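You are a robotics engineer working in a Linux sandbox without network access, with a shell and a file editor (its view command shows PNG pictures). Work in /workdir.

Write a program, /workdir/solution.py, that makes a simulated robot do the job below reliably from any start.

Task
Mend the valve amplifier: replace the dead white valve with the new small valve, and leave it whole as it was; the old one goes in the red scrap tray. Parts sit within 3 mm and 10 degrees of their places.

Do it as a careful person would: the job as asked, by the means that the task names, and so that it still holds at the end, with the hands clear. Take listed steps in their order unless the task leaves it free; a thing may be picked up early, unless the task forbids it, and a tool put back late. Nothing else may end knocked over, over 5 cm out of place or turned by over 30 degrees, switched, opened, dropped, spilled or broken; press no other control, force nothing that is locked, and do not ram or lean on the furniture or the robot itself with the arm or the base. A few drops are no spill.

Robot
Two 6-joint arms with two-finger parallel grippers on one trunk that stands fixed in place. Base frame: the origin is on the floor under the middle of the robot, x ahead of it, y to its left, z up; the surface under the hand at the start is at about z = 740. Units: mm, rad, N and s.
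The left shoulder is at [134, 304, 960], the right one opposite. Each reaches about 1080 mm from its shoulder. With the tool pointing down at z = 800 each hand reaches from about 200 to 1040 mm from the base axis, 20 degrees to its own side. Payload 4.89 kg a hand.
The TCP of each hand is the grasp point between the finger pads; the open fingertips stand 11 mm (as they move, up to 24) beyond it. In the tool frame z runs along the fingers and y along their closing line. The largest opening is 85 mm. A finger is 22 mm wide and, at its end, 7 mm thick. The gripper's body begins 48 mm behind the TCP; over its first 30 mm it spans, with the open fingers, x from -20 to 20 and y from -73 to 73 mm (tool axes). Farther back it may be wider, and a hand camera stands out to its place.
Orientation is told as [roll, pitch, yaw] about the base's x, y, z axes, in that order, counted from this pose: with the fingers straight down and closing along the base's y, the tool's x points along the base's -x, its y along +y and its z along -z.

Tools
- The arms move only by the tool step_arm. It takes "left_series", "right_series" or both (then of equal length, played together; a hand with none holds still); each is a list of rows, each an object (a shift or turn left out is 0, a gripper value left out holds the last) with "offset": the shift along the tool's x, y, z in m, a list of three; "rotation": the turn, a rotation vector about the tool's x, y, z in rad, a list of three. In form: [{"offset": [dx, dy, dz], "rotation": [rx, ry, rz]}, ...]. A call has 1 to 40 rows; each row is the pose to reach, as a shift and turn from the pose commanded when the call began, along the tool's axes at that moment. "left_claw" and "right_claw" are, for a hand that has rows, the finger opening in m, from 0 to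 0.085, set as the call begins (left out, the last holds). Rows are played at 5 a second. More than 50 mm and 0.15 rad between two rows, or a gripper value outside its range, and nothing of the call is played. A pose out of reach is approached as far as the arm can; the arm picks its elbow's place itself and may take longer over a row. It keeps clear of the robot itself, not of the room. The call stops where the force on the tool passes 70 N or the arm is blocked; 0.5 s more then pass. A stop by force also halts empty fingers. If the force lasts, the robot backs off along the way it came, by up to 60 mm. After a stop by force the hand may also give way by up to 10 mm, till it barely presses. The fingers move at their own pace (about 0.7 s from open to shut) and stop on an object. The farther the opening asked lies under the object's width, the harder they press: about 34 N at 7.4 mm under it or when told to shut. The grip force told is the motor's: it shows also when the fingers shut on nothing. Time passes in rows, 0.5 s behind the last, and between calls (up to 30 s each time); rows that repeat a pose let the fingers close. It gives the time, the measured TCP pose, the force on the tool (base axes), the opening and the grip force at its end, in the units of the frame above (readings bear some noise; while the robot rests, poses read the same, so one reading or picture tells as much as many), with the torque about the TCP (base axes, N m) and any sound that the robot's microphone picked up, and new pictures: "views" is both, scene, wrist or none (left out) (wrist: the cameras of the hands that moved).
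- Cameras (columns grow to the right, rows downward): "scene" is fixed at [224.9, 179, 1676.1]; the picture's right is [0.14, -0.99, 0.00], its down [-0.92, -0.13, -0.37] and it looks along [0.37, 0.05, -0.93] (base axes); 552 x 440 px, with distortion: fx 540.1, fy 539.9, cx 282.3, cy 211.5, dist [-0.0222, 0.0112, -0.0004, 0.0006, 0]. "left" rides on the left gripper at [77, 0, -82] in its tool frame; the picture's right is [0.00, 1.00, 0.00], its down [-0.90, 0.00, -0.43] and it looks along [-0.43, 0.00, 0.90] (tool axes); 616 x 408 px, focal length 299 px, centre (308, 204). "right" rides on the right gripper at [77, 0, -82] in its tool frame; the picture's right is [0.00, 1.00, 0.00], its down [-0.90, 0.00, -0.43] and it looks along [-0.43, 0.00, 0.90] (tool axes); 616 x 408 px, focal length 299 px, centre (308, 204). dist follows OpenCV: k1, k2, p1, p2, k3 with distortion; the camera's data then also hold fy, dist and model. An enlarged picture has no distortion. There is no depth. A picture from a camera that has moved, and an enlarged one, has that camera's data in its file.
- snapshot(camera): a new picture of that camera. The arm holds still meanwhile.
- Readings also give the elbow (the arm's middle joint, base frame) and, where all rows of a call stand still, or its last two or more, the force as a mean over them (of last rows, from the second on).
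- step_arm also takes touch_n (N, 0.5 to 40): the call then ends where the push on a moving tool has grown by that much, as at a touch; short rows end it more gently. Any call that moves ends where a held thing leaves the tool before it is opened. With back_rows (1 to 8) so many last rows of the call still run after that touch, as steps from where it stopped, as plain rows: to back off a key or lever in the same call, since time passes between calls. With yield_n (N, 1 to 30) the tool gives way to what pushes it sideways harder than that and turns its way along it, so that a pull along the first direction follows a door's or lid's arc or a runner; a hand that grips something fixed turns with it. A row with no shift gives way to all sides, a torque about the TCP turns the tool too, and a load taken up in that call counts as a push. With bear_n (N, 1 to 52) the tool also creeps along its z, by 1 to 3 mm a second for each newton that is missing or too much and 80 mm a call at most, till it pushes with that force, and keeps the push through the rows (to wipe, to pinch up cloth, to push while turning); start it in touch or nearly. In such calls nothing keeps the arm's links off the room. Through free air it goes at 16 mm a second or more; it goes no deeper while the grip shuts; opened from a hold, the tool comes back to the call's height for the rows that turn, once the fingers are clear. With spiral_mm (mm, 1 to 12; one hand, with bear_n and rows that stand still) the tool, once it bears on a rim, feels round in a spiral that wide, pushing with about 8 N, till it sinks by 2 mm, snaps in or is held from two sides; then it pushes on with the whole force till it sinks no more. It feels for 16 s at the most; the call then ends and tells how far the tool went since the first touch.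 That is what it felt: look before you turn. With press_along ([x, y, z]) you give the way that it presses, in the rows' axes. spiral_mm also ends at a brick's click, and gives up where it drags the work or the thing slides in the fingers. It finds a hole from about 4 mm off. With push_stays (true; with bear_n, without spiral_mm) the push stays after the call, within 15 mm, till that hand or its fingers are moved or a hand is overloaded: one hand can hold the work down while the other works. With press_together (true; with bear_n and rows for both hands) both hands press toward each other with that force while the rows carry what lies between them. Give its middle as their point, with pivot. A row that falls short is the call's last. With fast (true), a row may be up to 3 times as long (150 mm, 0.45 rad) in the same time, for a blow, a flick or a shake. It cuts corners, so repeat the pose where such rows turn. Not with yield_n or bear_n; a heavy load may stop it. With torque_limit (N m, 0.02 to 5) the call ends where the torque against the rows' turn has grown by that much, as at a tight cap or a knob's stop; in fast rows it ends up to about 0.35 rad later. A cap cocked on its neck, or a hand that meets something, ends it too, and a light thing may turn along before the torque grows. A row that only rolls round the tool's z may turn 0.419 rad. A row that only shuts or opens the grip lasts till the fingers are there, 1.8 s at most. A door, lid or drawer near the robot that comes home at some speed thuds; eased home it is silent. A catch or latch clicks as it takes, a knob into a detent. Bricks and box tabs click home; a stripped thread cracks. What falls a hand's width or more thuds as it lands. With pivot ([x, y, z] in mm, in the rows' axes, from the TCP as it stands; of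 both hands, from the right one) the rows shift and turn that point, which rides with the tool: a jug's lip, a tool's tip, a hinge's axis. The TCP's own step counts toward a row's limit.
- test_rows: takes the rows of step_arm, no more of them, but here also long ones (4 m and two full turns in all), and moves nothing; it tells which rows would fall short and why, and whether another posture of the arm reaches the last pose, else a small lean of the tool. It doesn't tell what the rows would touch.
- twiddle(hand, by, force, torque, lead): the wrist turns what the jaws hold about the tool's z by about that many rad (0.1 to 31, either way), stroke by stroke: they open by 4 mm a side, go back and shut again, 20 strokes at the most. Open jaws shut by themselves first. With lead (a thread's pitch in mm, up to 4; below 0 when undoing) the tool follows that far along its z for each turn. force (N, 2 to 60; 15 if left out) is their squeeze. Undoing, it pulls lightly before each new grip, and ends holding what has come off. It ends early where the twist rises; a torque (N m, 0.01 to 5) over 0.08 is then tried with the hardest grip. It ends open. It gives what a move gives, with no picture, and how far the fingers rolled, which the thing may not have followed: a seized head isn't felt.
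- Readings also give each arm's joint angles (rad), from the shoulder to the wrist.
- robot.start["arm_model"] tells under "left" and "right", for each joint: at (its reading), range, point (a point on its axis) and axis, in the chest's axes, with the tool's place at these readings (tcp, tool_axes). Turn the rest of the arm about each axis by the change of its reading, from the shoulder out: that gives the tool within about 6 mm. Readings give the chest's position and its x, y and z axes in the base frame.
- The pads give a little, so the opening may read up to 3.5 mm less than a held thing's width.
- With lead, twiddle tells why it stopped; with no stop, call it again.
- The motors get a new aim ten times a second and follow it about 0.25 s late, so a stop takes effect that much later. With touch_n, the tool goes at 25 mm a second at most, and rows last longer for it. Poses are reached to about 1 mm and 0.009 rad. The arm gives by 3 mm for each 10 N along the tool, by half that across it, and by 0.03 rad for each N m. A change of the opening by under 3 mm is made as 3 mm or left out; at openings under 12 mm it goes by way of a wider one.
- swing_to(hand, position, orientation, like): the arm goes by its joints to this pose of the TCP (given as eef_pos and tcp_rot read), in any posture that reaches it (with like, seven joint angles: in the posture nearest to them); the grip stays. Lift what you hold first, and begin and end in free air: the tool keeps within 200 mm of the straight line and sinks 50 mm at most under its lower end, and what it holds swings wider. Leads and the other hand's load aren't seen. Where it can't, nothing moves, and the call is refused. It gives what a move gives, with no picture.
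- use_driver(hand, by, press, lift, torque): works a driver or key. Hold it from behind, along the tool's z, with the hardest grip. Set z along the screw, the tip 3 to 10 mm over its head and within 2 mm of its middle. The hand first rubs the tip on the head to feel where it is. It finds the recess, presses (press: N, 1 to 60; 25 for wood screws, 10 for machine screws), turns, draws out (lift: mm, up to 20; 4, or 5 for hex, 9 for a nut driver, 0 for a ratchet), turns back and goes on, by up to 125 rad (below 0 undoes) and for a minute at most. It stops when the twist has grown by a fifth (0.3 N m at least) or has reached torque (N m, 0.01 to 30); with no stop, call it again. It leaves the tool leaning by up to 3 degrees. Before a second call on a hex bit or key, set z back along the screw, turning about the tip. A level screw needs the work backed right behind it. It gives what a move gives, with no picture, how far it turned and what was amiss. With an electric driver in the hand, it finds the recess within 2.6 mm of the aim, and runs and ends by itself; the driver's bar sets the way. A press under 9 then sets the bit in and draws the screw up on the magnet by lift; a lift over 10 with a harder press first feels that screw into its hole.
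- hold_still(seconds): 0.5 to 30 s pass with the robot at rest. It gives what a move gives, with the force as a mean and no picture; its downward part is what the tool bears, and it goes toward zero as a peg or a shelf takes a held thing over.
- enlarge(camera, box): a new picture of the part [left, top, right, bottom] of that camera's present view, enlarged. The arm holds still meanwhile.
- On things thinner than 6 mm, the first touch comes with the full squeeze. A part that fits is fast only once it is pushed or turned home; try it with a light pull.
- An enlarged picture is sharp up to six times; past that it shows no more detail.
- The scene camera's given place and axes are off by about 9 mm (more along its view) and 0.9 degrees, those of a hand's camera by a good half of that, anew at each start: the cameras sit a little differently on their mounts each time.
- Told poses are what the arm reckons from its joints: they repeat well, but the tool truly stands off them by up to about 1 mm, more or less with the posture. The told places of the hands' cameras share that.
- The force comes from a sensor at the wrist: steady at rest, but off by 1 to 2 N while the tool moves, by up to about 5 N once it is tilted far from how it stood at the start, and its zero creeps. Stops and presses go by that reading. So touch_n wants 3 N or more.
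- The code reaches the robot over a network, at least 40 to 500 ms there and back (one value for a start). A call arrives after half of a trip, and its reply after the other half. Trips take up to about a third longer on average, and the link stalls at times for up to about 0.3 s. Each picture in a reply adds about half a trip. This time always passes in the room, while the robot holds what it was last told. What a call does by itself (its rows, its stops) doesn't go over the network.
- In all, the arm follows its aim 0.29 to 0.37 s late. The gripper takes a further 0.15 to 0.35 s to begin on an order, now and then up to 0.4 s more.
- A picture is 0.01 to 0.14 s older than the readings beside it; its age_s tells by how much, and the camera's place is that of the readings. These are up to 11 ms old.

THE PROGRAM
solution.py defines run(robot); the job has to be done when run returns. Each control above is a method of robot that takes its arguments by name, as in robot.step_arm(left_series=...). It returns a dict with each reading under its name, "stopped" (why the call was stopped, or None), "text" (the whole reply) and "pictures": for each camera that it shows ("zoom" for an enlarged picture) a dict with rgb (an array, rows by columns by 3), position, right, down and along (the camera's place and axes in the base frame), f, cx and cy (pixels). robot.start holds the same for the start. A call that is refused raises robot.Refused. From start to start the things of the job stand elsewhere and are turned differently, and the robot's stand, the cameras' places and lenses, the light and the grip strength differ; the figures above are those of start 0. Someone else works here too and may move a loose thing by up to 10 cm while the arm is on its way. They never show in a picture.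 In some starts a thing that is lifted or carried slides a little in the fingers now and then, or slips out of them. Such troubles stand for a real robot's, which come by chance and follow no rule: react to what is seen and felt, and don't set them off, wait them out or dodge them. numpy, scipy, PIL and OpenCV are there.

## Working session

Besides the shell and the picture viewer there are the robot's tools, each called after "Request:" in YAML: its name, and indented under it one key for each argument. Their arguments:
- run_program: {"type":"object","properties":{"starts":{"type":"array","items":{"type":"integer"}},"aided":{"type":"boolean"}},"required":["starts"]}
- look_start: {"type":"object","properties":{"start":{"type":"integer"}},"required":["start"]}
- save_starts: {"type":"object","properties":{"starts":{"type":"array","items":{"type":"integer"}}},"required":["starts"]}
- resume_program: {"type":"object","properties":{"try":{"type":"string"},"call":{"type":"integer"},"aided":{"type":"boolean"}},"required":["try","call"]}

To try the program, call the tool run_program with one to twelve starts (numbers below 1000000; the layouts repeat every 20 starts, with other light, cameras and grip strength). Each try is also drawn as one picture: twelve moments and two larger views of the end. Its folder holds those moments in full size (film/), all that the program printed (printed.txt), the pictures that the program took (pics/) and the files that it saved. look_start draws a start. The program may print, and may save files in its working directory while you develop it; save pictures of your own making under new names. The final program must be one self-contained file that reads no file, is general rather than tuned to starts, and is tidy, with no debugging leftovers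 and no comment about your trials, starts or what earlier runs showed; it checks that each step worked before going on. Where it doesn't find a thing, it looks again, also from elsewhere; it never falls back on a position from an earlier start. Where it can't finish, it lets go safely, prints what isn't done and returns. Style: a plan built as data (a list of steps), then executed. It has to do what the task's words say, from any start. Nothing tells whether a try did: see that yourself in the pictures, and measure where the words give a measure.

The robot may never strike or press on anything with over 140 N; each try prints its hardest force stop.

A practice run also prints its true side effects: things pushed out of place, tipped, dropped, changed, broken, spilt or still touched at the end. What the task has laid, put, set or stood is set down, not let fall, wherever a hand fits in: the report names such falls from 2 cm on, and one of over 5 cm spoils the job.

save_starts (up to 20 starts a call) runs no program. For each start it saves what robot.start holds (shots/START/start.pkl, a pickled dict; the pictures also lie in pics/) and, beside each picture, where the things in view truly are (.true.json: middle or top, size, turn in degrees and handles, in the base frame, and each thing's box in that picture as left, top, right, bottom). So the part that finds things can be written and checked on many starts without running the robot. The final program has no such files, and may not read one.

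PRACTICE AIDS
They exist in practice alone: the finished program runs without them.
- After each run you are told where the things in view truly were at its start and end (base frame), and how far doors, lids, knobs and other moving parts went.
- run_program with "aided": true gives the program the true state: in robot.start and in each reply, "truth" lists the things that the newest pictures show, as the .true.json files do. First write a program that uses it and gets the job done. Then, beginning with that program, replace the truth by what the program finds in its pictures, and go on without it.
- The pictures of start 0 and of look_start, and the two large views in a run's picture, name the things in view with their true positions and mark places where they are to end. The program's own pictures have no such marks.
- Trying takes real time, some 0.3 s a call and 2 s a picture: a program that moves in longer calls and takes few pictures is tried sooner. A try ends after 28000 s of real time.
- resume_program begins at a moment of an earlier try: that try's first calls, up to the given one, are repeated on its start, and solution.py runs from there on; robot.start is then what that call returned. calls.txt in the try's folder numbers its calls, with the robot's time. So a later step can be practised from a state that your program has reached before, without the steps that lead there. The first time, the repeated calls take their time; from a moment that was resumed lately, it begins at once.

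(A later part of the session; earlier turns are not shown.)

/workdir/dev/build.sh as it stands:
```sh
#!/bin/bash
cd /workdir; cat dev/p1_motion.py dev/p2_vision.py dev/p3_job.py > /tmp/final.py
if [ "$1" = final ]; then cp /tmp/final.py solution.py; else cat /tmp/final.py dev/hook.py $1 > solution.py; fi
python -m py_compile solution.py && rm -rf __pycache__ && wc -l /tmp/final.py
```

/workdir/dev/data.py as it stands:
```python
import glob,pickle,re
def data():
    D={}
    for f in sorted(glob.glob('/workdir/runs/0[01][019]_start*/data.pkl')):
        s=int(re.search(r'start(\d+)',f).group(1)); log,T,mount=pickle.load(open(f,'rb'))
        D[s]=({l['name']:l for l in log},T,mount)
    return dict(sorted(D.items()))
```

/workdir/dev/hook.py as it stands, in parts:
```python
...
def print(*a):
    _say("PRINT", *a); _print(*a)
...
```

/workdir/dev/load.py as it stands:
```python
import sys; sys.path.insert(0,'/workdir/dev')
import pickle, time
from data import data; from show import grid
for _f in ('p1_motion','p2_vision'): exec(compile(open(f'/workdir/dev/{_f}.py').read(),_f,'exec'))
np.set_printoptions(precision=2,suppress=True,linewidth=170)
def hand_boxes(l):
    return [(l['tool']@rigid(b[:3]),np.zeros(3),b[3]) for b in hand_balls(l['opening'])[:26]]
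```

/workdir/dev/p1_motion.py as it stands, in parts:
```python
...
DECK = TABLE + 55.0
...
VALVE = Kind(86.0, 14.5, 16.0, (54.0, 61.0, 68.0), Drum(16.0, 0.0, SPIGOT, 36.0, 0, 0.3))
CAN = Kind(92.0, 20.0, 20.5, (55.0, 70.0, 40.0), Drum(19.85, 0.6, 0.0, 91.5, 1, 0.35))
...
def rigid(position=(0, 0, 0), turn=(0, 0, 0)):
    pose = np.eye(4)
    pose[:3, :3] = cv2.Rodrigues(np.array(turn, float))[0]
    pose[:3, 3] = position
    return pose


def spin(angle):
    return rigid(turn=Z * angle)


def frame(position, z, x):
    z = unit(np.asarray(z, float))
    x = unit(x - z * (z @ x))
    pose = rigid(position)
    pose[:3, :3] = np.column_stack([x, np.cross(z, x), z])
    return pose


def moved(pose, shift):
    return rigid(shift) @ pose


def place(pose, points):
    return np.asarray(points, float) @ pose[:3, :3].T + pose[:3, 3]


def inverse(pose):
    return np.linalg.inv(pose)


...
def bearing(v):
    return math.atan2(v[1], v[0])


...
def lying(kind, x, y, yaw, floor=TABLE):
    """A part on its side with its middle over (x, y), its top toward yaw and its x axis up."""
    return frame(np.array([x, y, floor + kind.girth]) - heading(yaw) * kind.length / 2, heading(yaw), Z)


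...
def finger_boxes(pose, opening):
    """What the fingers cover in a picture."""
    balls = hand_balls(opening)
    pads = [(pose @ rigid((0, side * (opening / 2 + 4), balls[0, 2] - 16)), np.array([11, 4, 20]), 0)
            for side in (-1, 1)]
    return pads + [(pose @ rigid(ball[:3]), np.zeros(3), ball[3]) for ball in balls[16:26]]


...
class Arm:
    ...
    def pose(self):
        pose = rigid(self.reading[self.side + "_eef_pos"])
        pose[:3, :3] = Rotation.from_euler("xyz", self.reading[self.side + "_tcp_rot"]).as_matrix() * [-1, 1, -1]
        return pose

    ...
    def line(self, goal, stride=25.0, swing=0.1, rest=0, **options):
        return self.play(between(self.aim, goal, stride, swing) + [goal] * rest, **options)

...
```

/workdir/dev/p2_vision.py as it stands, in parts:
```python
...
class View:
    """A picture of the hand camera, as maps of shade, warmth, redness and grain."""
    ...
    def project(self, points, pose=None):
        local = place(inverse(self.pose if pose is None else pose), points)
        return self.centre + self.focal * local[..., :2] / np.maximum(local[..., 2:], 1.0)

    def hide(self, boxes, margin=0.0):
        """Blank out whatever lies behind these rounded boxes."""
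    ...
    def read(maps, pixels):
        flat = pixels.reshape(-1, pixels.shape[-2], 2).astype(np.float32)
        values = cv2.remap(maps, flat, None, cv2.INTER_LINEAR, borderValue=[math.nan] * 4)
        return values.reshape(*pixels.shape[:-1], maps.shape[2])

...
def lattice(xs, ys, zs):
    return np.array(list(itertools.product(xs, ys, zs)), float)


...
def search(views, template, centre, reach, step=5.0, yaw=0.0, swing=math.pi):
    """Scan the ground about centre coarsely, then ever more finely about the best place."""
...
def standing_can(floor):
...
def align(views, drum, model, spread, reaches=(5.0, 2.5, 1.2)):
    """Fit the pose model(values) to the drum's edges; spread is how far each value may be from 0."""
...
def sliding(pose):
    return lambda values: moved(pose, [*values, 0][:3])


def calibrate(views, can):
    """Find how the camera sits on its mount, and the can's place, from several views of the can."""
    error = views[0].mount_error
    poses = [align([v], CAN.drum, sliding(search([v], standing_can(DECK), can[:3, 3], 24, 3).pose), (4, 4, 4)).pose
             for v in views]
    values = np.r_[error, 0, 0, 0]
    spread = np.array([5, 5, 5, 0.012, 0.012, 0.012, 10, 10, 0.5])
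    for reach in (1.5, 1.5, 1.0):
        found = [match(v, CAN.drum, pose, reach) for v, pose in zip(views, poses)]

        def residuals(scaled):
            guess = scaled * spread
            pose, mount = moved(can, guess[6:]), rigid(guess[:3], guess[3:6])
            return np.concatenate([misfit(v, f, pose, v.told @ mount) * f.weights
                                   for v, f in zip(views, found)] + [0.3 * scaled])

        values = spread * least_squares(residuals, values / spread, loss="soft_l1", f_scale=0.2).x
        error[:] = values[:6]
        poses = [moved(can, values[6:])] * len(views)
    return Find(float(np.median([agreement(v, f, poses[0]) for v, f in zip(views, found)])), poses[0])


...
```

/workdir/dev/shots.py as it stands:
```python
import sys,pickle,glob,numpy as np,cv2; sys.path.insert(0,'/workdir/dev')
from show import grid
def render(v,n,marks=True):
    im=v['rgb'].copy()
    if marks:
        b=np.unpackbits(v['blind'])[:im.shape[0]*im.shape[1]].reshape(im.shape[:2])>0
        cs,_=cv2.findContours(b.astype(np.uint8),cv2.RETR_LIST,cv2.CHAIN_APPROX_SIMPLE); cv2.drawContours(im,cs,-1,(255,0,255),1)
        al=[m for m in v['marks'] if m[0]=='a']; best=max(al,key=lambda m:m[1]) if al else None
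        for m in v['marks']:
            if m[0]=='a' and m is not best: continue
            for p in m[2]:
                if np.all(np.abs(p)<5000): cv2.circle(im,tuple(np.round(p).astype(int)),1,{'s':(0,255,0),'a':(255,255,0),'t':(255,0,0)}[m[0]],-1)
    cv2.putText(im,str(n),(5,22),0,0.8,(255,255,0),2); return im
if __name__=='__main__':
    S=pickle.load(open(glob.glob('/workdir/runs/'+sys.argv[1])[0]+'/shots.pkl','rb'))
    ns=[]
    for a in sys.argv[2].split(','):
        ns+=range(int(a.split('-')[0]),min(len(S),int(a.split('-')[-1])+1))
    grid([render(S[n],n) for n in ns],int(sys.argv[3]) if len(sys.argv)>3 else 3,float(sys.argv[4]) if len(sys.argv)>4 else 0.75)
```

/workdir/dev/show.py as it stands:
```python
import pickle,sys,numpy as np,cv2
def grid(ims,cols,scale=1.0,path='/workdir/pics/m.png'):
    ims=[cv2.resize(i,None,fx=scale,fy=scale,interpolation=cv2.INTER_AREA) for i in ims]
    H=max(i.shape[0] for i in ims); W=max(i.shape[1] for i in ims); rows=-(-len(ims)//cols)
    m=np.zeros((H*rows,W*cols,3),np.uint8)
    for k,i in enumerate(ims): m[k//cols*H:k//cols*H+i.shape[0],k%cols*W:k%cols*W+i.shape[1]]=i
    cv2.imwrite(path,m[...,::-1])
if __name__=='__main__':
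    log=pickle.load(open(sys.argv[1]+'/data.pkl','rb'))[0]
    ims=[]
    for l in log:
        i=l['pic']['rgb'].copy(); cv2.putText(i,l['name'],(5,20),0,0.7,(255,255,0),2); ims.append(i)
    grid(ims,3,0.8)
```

```bash
cd /workdir && grep -v "  arm" runs/012_start0/log.txt | cut -c1-150 | head -42; python dev/shots.py 012_start0 0-8 3 0.7
```

```text
[  0   0.0]    truth new small valve [561.0, 504.0, 756.0] -46.0 92
[  0   0.0]    truth blue shielding can [575.0, 215.0, 841.0] -90.0 0
[  0   0.0]    truth dead white valve [575.0, 215.0, 839.0] -90.0 0
[  0   0.0]    truth red scrap tray [541.0, 18.0, 756.0] -101.0 0
[  0   0.0]    truth valve block [705.0, 522.0, 751.0] -90.0 0
[  0   0.0] STEP survey the bench
[  2   5.8]  reach cost 0.10 [ 642.9  169.8 1102.4] z[-25   0 -97] x[-97   0  25] cpu 0.0
[  3   5.8]   search [0] rim 0.83 [578.4 209.6 795. ] 0
[  3   5.8]  note can socket mid [578.4 209.6 841. ] z[  0.   0. 100.]
[  4   7.8]  reach cost 0.42 [ 669.4  210.2 1058.8] z[-34 -20 -92] x[-94   0  34] cpu 0.0
[  6  10.7]  reach cost 0.03 [ 621.5  459.4 1064.4] z[-34   0 -94] x[-94   0  34] cpu 0.0
[  7  10.7]   search [2] bench 0.69 [575.2 686.8 740. ] 0
[  7  10.7]   search [0, 1, 2] foot 0.62 [795.4 280.4 740. ] 1
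[  7  10.7] STEP find the socket
[  8  14.7]  reach cost 0.19 [578.6 211.  930.7] z[   0    0 -100] x[  -7 -100    0] cpu 0.0
[ 10  17.9]  reach cost 0.10 [646.5 102.7 952.6] z[  -9   -4 -100] x[-92 -39  10] cpu 0.0
[ 12  20.4]  reach cost 0.05 [ 628.9  209.3 1095. ] z[ -10    0 -100] x[-100    0   10] cpu 0.0
[ 14  22.8]  reach cost 0.06 [646.7 316.3 953. ] z[  -9    4 -100] x[-92  39  10] cpu 0.0
[ 16  25.8]  reach cost 0.09 [578.5 208.3 930.7] z[   0    0 -100] x[ -7 100   0] cpu 0.0
[ 18  29.4]  reach cost 0.15 [579.8 209.6 930.7] z[   0    0 -100] x[-100    0    0] cpu 0.0
[ 19  29.4]   search [3] rim 0.82 [581.2 217.2 795. ] 0
[ 19  29.4]   align [3] 0.78 [581.2 218.1 793.4] z[  0   0 100] x[100   0   0]
[ 19  29.4]   search [4] rim 0.85 [579.6 208.5 795. ] 0
[ 19  29.4]   align [4] 0.85 [580.1 212.3 792.6] z[  0   0 100] x[100   0   0]
[ 19  29.4]   search [5] rim 0.91 [579.3 209.  795. ] 0
[ 19  29.4]   align [5] 1.00 [578.9 209.  791.3] z[  0   0 100] x[100   0   0]
[ 19  29.4]   search [6] rim 0.86 [575.2 207.8 795. ] 0
[ 19  29.4]   align [6] 0.91 [575.5 207.3 793.1] z[  0   0 100] x[100   0   0]
[ 19  29.4]   search [7] rim 0.79 [571.2 212.4 795. ] 0
[ 19  29.4]   align [7] 0.79 [571.  211.3 793.2] z[  0   0 100] x[100   0   0]
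[ 19  29.4]   search [8] rim 0.83 [577.  210.3 795. ] 0
[ 19  29.4]   align [8] 0.82 [578.8 210.  793. ] z[  0   0 100] x[100   0   0]
[ 19  29.4]   calibrate 0.08 [588.1 206.9 795.1] z[  0   0 100] x[-100    0    0] [ -29.3 -308.1  406.1] [-132.5    1.    -7.3]
[ 19  29.4] PRINT find the socket: the views of the can do not agree
[ 19  29.4] STEP find the socket
[ 20  33.8]  reach cost 0.15 [578.6 211.  930.7] z[   0    0 -100] x[  -7 -100    0] cpu 0.0
[ 22  36.8]  reach cost 0.10 [646.5 102.7 952.6] z[  -9   -4 -100] x[-92 -39  10] cpu 0.0
[ 24  39.2]  reach cost 0.05 [ 628.9  209.3 1095. ] z[ -10    0 -100] x[-100    0   10] cpu 0.0
[ 26  41.6]  reach cost 0.06 [646.7 316.3 953. ] z[  -9    4 -100] x[-92  39  10] cpu 0.0
[ 28  44.6]  reach cost 0.09 [578.5 208.3 930.7] z[   0    0 -100] x[ -7 100   0] cpu 0.0
[ 30  48.2]  reach cost 0.15 [579.8 209.6 930.7] z[   0    0 -100] x[-100    0    0] cpu 0.0
[ 31  48.2]   search [9] rim 0.83 [581.1 217.2 795. ] 0
```

View /workdir/pics/m.png

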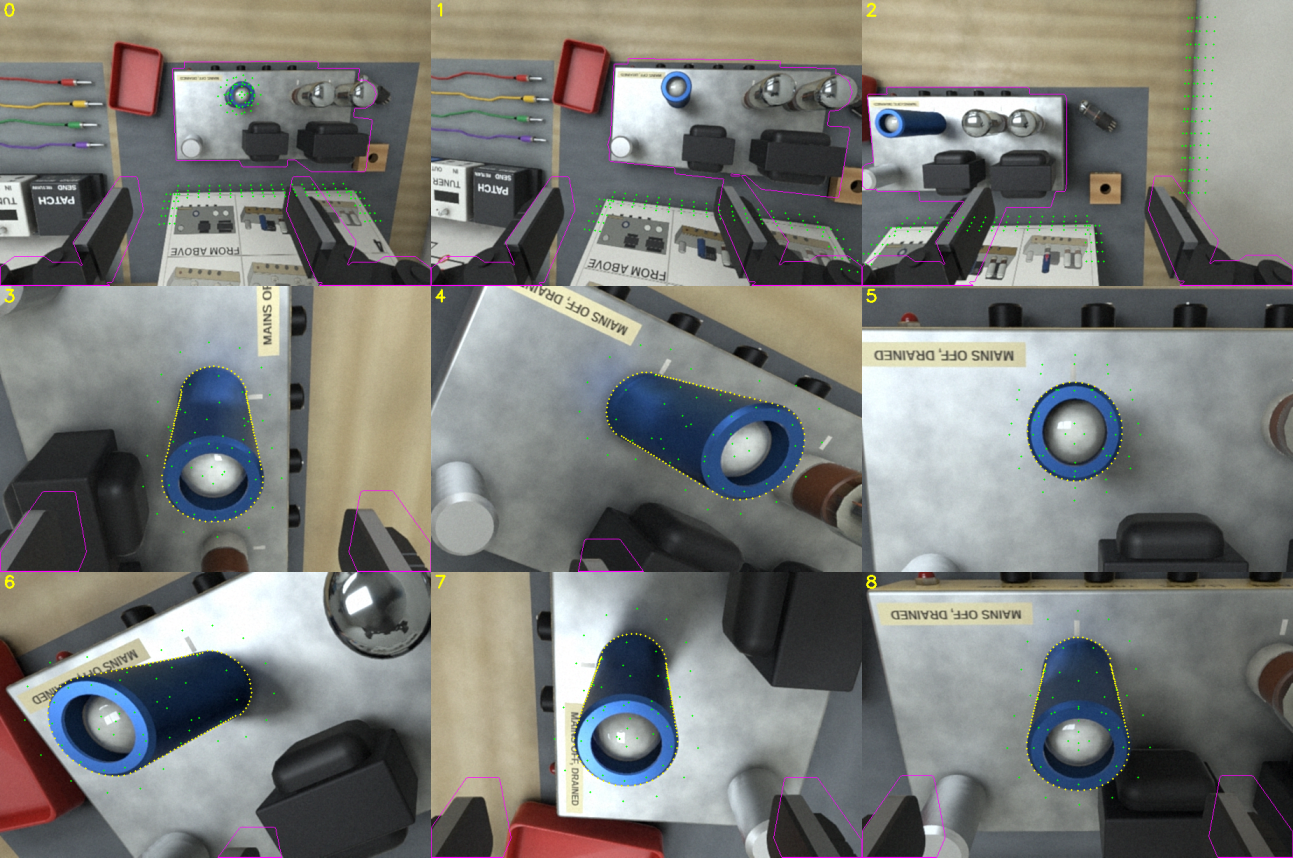

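```bash
cd /workdir && python - <<'E'
s=open('dev/p2_vision.py').read()
s=s.replace('''    poses = [align([v], CAN.drum, sliding(search([v], standing_can(DECK), can[:3, 3], 24, 3).pose), (4, 4, 4)).pose
             for v in views]
''','''    shifts = [(search([v], standing_can(DECK), can[:3, 3], 24, 3).pose - can)[:3, 3] for v in views]
    poses = [align([v], CAN.drum, sliding(moved(can, shift)), (4, 4, 4)).pose for v, shift in zip(views, shifts)]
''')
open('dev/p2_vision.py','w').write(s)
E
wc -l dev/p?_*.py; dev/build.sh
```

```text
  462 dev/p1_motion.py
  325 dev/p2_vision.py
  488 dev/p3_job.py
 1275 total
1275 /tmp/final.py
```

Request:
run_program:
  starts: [0]
  aided: true

```text
start 0: the program ran to its end; ended at 156 s after 78 calls; force stops 0; side effects: new valve is still touched; picture: runs/013_start0/film.png
truly, at the start (base frame, mm): big power valve middle [575.0, 332.0, 848.0], turned -90.0 degrees; big power valve middle [575.0, 392.0, 848.0], turned -90.0 degrees; new small valve middle [561.0, 504.0, 756.0], turned -46.0 degrees; blue shielding can middle [575.0, 215.0, 841.0], turned -90.0 degrees; dead white valve middle [575.0, 215.0, 839.0], turned -90.0 degrees; scrap tray top [541.0, 18.0, 744.0], turned -101.0 degrees; red scrap tray middle [541.0, 18.0, 756.0], turned -101.0 degrees; yellow jack plug middle [588.0, -93.0, 747.0], turned 179.0 degrees; red jack plug middle [544.0, -111.0, 747.0], turned 179.0 degrees; green jack plug middle [632.0, -109.0, 747.0], turned 179.0 degrees; purple jack plug middle [676.0, -99.0, 747.0], turned 179.0 degrees; valve amplifier chassis middle [606.0, 270.0, 803.0], turned -90.0 degrees; valve block middle [705.0, 522.0, 751.0], turned -90.0 degrees
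truly, at the end (base frame, mm): big power valve middle [575.0, 332.0, 848.0], turned -90.0 degrees; big power valve middle [575.0, 392.0, 848.0], turned -90.0 degrees; new small valve middle [695.0, 544.0, 992.0], turned 23.0 degrees; blue shielding can middle [425.0, 185.0, 786.0], turned -105.0 degrees; dead white valve middle [544.0, 22.0, 760.0], turned -98.0 degrees; scrap tray top [541.0, 18.0, 744.0], turned -101.0 degrees; valve block middle [705.0, 522.0, 751.0], turned -90.0 degrees; valve amplifier chassis middle [606.0, 270.0, 803.0], turned -90.0 degrees; valve leaflet middle [885.0, 291.0, 873.0], turned -89.0 degrees; red jack plug middle [544.0, -111.0, 747.0], turned 179.0 degrees
stand short 2.30043948825851
tray short -0.31179309309147
stand the new valve in its block: the arm has no room there
stand the new valve in its block: the valve's block is not to be seen
stand the new valve in its block: the valve's block is not to be seen
Not done: stand the new valve in its block; push the new valve home; put the can back on; check the work and draw back
```

```bash
cd /workdir && cat > dev/lg <<'E'
#!/bin/bash
# lg run from to  [all]
f=$(ls -d /workdir/runs/$1 | head -1)/log.txt
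awk -v a=${2:-0} -v b=${3:-9999} '{s=substr($0,2,3)+0; if (substr($0,1,1)!="[" || (s>=a && s<=b)) print}' $f | { if [ -z "$4" ]; then grep -v "  arm .*o [0-9.]*  *$"; else cat; fi; } | sed 's/the force on the tool changed by as much as was asked.*/TOUCH/; s/  */ /g' | cut -c1-${W:-170}
E
chmod +x dev/lg; dev/lg 013_start0 19 78 | grep -v "search \[[3-8]\]\|align \[[3-8]\]" | head -90; python dev/shots.py 013_start0 9-17 3 0.7
```

```text
[ 19 29.4] calibrate 0.88 [575.5 215.3 796.1] z[ 0 0 100] x[-100 0 0] [ 2.9 -0.6 -2.6] [0.4 0.7 0.1]
[ 19 29.4] note can socket mid [575.5 215.3 841. ] z[ 0. 0. 100.]
[ 19 29.4] note dead valve socket mid [575.5 215.3 839. ] z[ 0. 0. 100.]
[ 19 29.4] STEP find the tray, the block and the new valve
[ 19 29.4] search [2] hole 0.72 [706.5 523.2 740. ] -0
[ 19 29.4] search [1] floor 0.64 [542.9 22.3 740. ] -11
[ 19 29.4] search [2] base 0.88 [560.5 505.3 756. ] -127
[ 19 29.4] note new valve lying mid [560.5 505.3 756. ] z[-60. -80. 0.]
[ 19 29.4] STEP take the can off and stand it aside
[ 20 38.4] reach cost 0.63 [575.5 215.3 918. ] z[ 0 0 -100] x[ 94 -34 0] cpu 0.1
[ 23 44.0] arm 3 {'left_claw': 0.03} [575.2, 215.3, 862.7] [-0.004, -0.004, 2.791] F [0.0, -0.2, 0.5] o 41.8 pop
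[ 23 44.0] held can in tool [ 0.5 0. 67.7] z[ 0 0 -100] x[-94 34 0]
[ 24 47.6] truth blue shielding can [574.0, 215.0, 941.0] -90.0 0
[ 25 51.3] truth blue shielding can [425.0, 185.0, 818.0] -105.0 0
[ 25 51.3] reach cost 0.34 [425.3 185.5 839.7] z[ 0 0 -100] x[ 82 -57 0] cpu 0.1
[ 26 51.3] align [9] 1.00 [425.2 185. 774.5] z[ 0 0 100] x[-97 26 0]
[ 26 51.3] align [9] 0.69 [423.1 186.5 769. ] z[ 6 -5 100] x[-96 25 7]
[ 26 51.3] align [9] 1.00 [425.3 184.9 775. ] z[ 0 0 100] x[-97 26 0]
[ 26 51.3] align [9] 0.62 [422. 187.2 765.8] z[ 9 -6 99] x[-96 25 10]
[ 26 51.3] align [9] 0.45 [418. 190. 753.1] z[ 15 -11 98] x[-95 25 17]
[ 26 51.3] held can in tool [ 0.3 -0.4 65.3] z[ 0 0 -100] x[-94 34 0]
[ 27 52.8] truth blue shielding can [425.0, 185.0, 806.0] -105.0 0
[ 28 55.2] arm 16 {'touch_n': 5} [425.8, 184.9, 807.6] [0.0, -0.003, 2.533] F [-0.3, -0.2, 0.4] o 41.8 stopped in row 9 (left hand): TOUCH
[ 28 55.2] truth blue shielding can [426.0, 185.0, 786.0] -105.0 0
[ 28 55.2] PRINT stand short 2.30043948825851
[ 29 56.9] truth blue shielding can [425.0, 185.0, 786.0] -105.0 0
[ 29 56.9] note can standing mid [426.2 185.1 788.3] z[ 0. -0. 100.]
[ 30 59.1] note can standing mid [425.5 185.3 786. ] z[ 0. 0. 100.]
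[ 30 59.1] STEP find the way round that the socket is keyed
[ 31 64.1] reach cost 0.26 [561.3 215.3 890.8] z[ 25 0 -97] x[-97 0 -25] cpu 0.1
[ 32 64.1] align [10] 0.78 [575.1 215.3 799.3] z[ 0 0 100] x[-100 0 0]
[ 32 64.1] stripe 10 1.25 -179.9
[ 32 64.1] note dead valve socket mid [575.5 215.3 839. ] z[ 0. 0. 100.]
[ 32 64.1] STEP lay the dead valve in the red tray
[ 33 67.7] reach cost 0.09 [564.9 22.3 865.4] z[-34 0 -94] x[-94 0 34] cpu 0.1
[ 34 67.7] search [11] floor 0.82 [542.6 18. 740. ] -11
[ 35 72.4] reach cost 1.70 [532.3 179. 889.5] z[ 63 53 -57] x[-44 -37 -82] cpu 0.1
[ 38 78.0] arm 3 {'left_claw': 0.019} [566.5, 208.1, 857.7] [0.0, -0.961, 0.7] F [-0.2, 3.4, 4.0] o 28.8 pop
[ 38 78.0] held dead valve in tool [44. 0. 44.8] z[-82 0 -57] x[ 44 64 -63]
[ 39 80.4] truth dead white valve [575.0, 216.0, 864.0] -90.0 0
[ 40 86.3] truth dead white valve [543.0, 18.0, 806.0] -100.0 90
[ 40 86.3] reach cost 1.52 [560.9 14.5 816.5] z[-56 10 -82] x[-81 15 57] cpu 0.2
[ 41 86.3] search [12] floor 0.58 [544.5 18.2 740. ] -10
[ 42 90.8] arm 21 {'touch_n': 5} [560.5, 14.6, 771.2] [0.0, 0.609, -0.183] F [-0.8, -1.0, 0.9] o 28.8 stopped in row 18 (left hand): TOUCH
[ 42 90.8] truth dead white valve [542.0, 18.0, 760.0] -100.0 90
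[ 42 90.8] PRINT tray short -0.31179309309147
[ 43 92.5] truth dead white valve [544.0, 22.0, 760.0] -98.0 92
[ 43 92.5] note dead valve tray mid [542.1 18. 759.7] z[ 98. -18. 0.]
[ 44 94.7] STEP stand the new valve in its block
[ 45 100.0] reach cost 0.46 [727.7 498.3 863. ] z[-34 20 -92] x[-94 0 34] cpu 0.1
[ 46 100.0] search [13] hole 0.79 [706. 521.7 740. ] -4
[ 46 100.0] note new valve lost mid [560.5 505.3 756. ] z[-60. -80. 0.]
[ 47 102.3] reach cost 0.05 [582.5 505.3 881.4] z[-34 0 -94] x[-94 0 34] cpu 0.0
[ 48 102.3] search [14] base 0.95 [561.7 506.2 756. ] -124
[ 48 102.3] note new valve lying mid [561.7 506.2 756. ] z[-56. -83. 0.]
[ 49 107.2] reach cost 1.06 [538.3 488.2 823.3] z[ 25 13 -96] x[51 83 24] cpu 0.3
[ 50 107.2] search [15] base 0.95 [559.6 505.6 756. ] -127
[ 53 113.1] truth new small valve [561.0, 505.0, 756.0] -44.0 92
[ 53 113.1] held new valve in tool [52.2 0. 27.9] z[-97 0 -24] x[ 24 15 -96]
[ 54 115.7] truth new small valve [561.0, 504.0, 795.0] -44.0 92
[ 54 115.7] PRINT stand the new valve in its block: the arm has no room there
[ 54 115.7] STEP stand the new valve in its block
[ 55 120.6] truth new small valve [713.0, 501.0, 850.0] 44.0 99
[ 55 120.6] reach cost 0.64 [727.2 496.7 863. ] z[-34 20 -92] x[-94 0 34] cpu 0.1
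[ 56 120.6] search [16] hole 0.19 [698.4 535.3 740. ] -15
[ 57 123.4] truth new small valve [588.0, 515.0, 1001.0] 68.0 98
[ 57 123.4] reach cost 0.08 [ 602.7 515.2 1014.7] z[-34 0 -94] x[-94 0 34] cpu 0.0
[ 58 123.4] truth new small valve [589.0, 515.0, 1001.0] 68.0 98
[ 58 123.4] search [17] hole 0.44 [693.3 552.3 740. ] -28
[ 59 126.6] truth new small valve [700.0, 531.0, 850.0] 44.0 99
[ 59 126.6] reach cost 0.44 [714.4 527.4 863. ] z[-34 20 -92] x[-94 0 34] cpu 0.0
[ 60 126.6] search [18] hole 0.48 [706. 520.7 740. ] 8
[ 60 126.6] search [17] hole 0.39 [709.9 545.4 740. ] -2
[ 61 128.7] truth new small valve [716.0, 524.0, 850.0] 44.0 99
[ 61 128.7] reach cost 0.41 [731. 520.4 863. ] z[-34 20 -92] x[-94 0 34] cpu 0.0
[ 62 128.7] search [19] hole 0.40 [701.1 520.2 740. ] 6
[ 63 131.7] truth new small valve [659.0, 451.0, 996.0] 143.0 87
[ 63 131.7] reach cost 0.47 [ 667.2 458.6 1012. ] z[-10 -11 -99] x[-69 -71 15] cpu 0.0
[ 64 131.7] truth new small valve [660.0, 451.0, 996.0] 143.0 87
[ 64 131.7] search [20] hole 0.26 [482.6 386.8 740. ] 5
[ 65 136.4] truth new small valve [695.0, 543.0, 991.0] 22.0 99
[ 65 136.4] reach cost 0.15 [ 704.6 532.9 1004.8] z[-24 25 -94] x[-65 67 34] cpu 0.0
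[ 66 136.4] search [21] hole 0.34 [778.2 504. 740. ] 43
[ 66 136.4] PRINT stand the new valve in its block: the valve's block is not to be seen
[ 66 136.4] STEP stand the new valve in its block
[ 67 139.7] truth new small valve [713.0, 500.0, 850.0] 45.0 99
[ 67 139.7] reach cost 0.48 [727.2 496.7 863. ] z[-34 20 -92] x[-94 0 34] cpu 0.0
[ 68 139.7] search [22] hole 0.18 [694.7 537.1 740. ] -27
[ 69 142.5] truth new small valve [588.0, 514.0, 1001.0] 68.0 98
[ 69 142.5] reach cost 0.08 [ 602.7 515.2 1014.7] z[-34 0 -94] x[-94 0 34] cpu 0.0
```

View /workdir/pics/m.png

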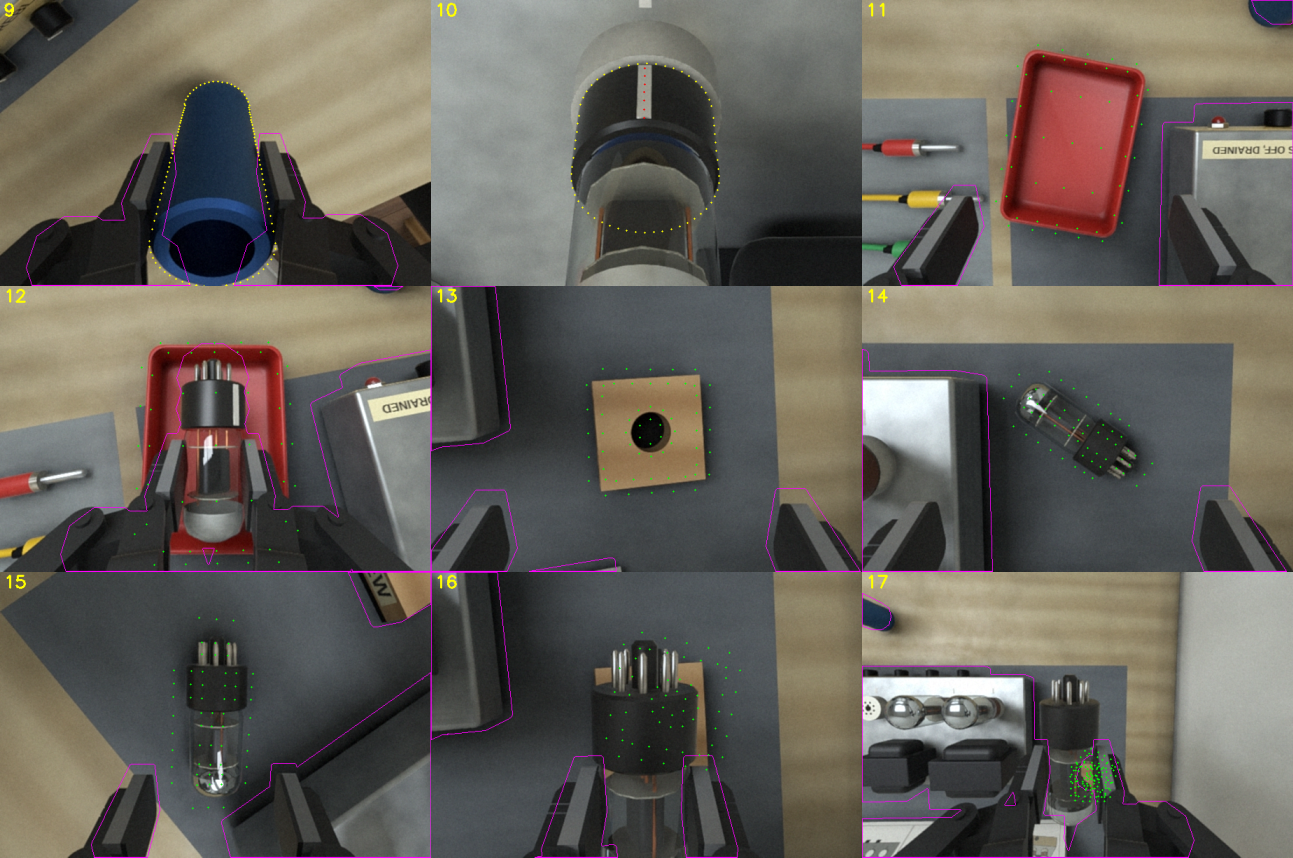

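```bash
cd /workdir && cat >> dev/load.py <<'E'
def shots(run):
    import glob
    S=pickle.load(open(glob.glob('/workdir/runs/'+run)[0]+'/shots.pkl','rb')); out=[]
    for v in S:
        t=v['told']; w=View(dict(position=t[:3,3],along=t[:3,2],right=t[:3,0],f=v['f'],cx=v['centre'][0]+.5,cy=v['centre'][1]+.5,rgb=v['rgb']),v['error'],v['f']/v['scale'])
        w.tool,w.opening=v['tool'],v['opening']; out.append(w.hide(finger_boxes(w.tool,w.opening),1.0))
    return out
E
cat > /tmp/t4.py <<'E'
exec(open('/workdir/dev/load.py').read())
V=shots('013_start0')
# strips of the plane through the valve's axis, facing the camera
def strip(v,pose):
    eye=place(inverse(pose),v.pose[:3,3]); P=pose@spin(bearing(eye))
    pts=lattice([0],np.arange(-25,25,0.125),np.arange(-8,96,0.125)).reshape(400,-1,3)
    im=np.nan_to_num(v.read(v.rgb,v.project(place(P,pts)))); im=np.clip(im*1.5,0,255).astype(np.uint8).copy()
    for z in range(0,91,10): cv2.line(im,((z+8)*8,0),((z+8)*8,25),(255,255,0)); cv2.putText(im,str(z),((z+8)*8+2,20),0,.4,(255,255,0))
    for y in (-16,16): cv2.line(im,(0,(y+25)*8),(60,(y+25)*8),(0,255,0))
    print('eye',eye); return im
old=V[12].tool@frame([44,0,44.8],[-.82,0,-.57],np.array([.44,.64,-.63]))
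new=V[16].tool@frame([52.2,0,27.9],[-.97,0,-.24],np.array([.24,.15,-.96]))
grid([strip(V[12],old),strip(V[16],new),strip(V[14],lying(VALVE,561.3,504.5,math.radians(-124))),strip(V[10],rigid([575.5,215.3,796]))],2)
E
python /tmp/t4.py
```

```text
eye [98.53 78.01 45.14]
eye [114.67  14.25   1.51]
eye [230.96  21.5   53.05]
eye [-110.74    2.9   157.33]
```

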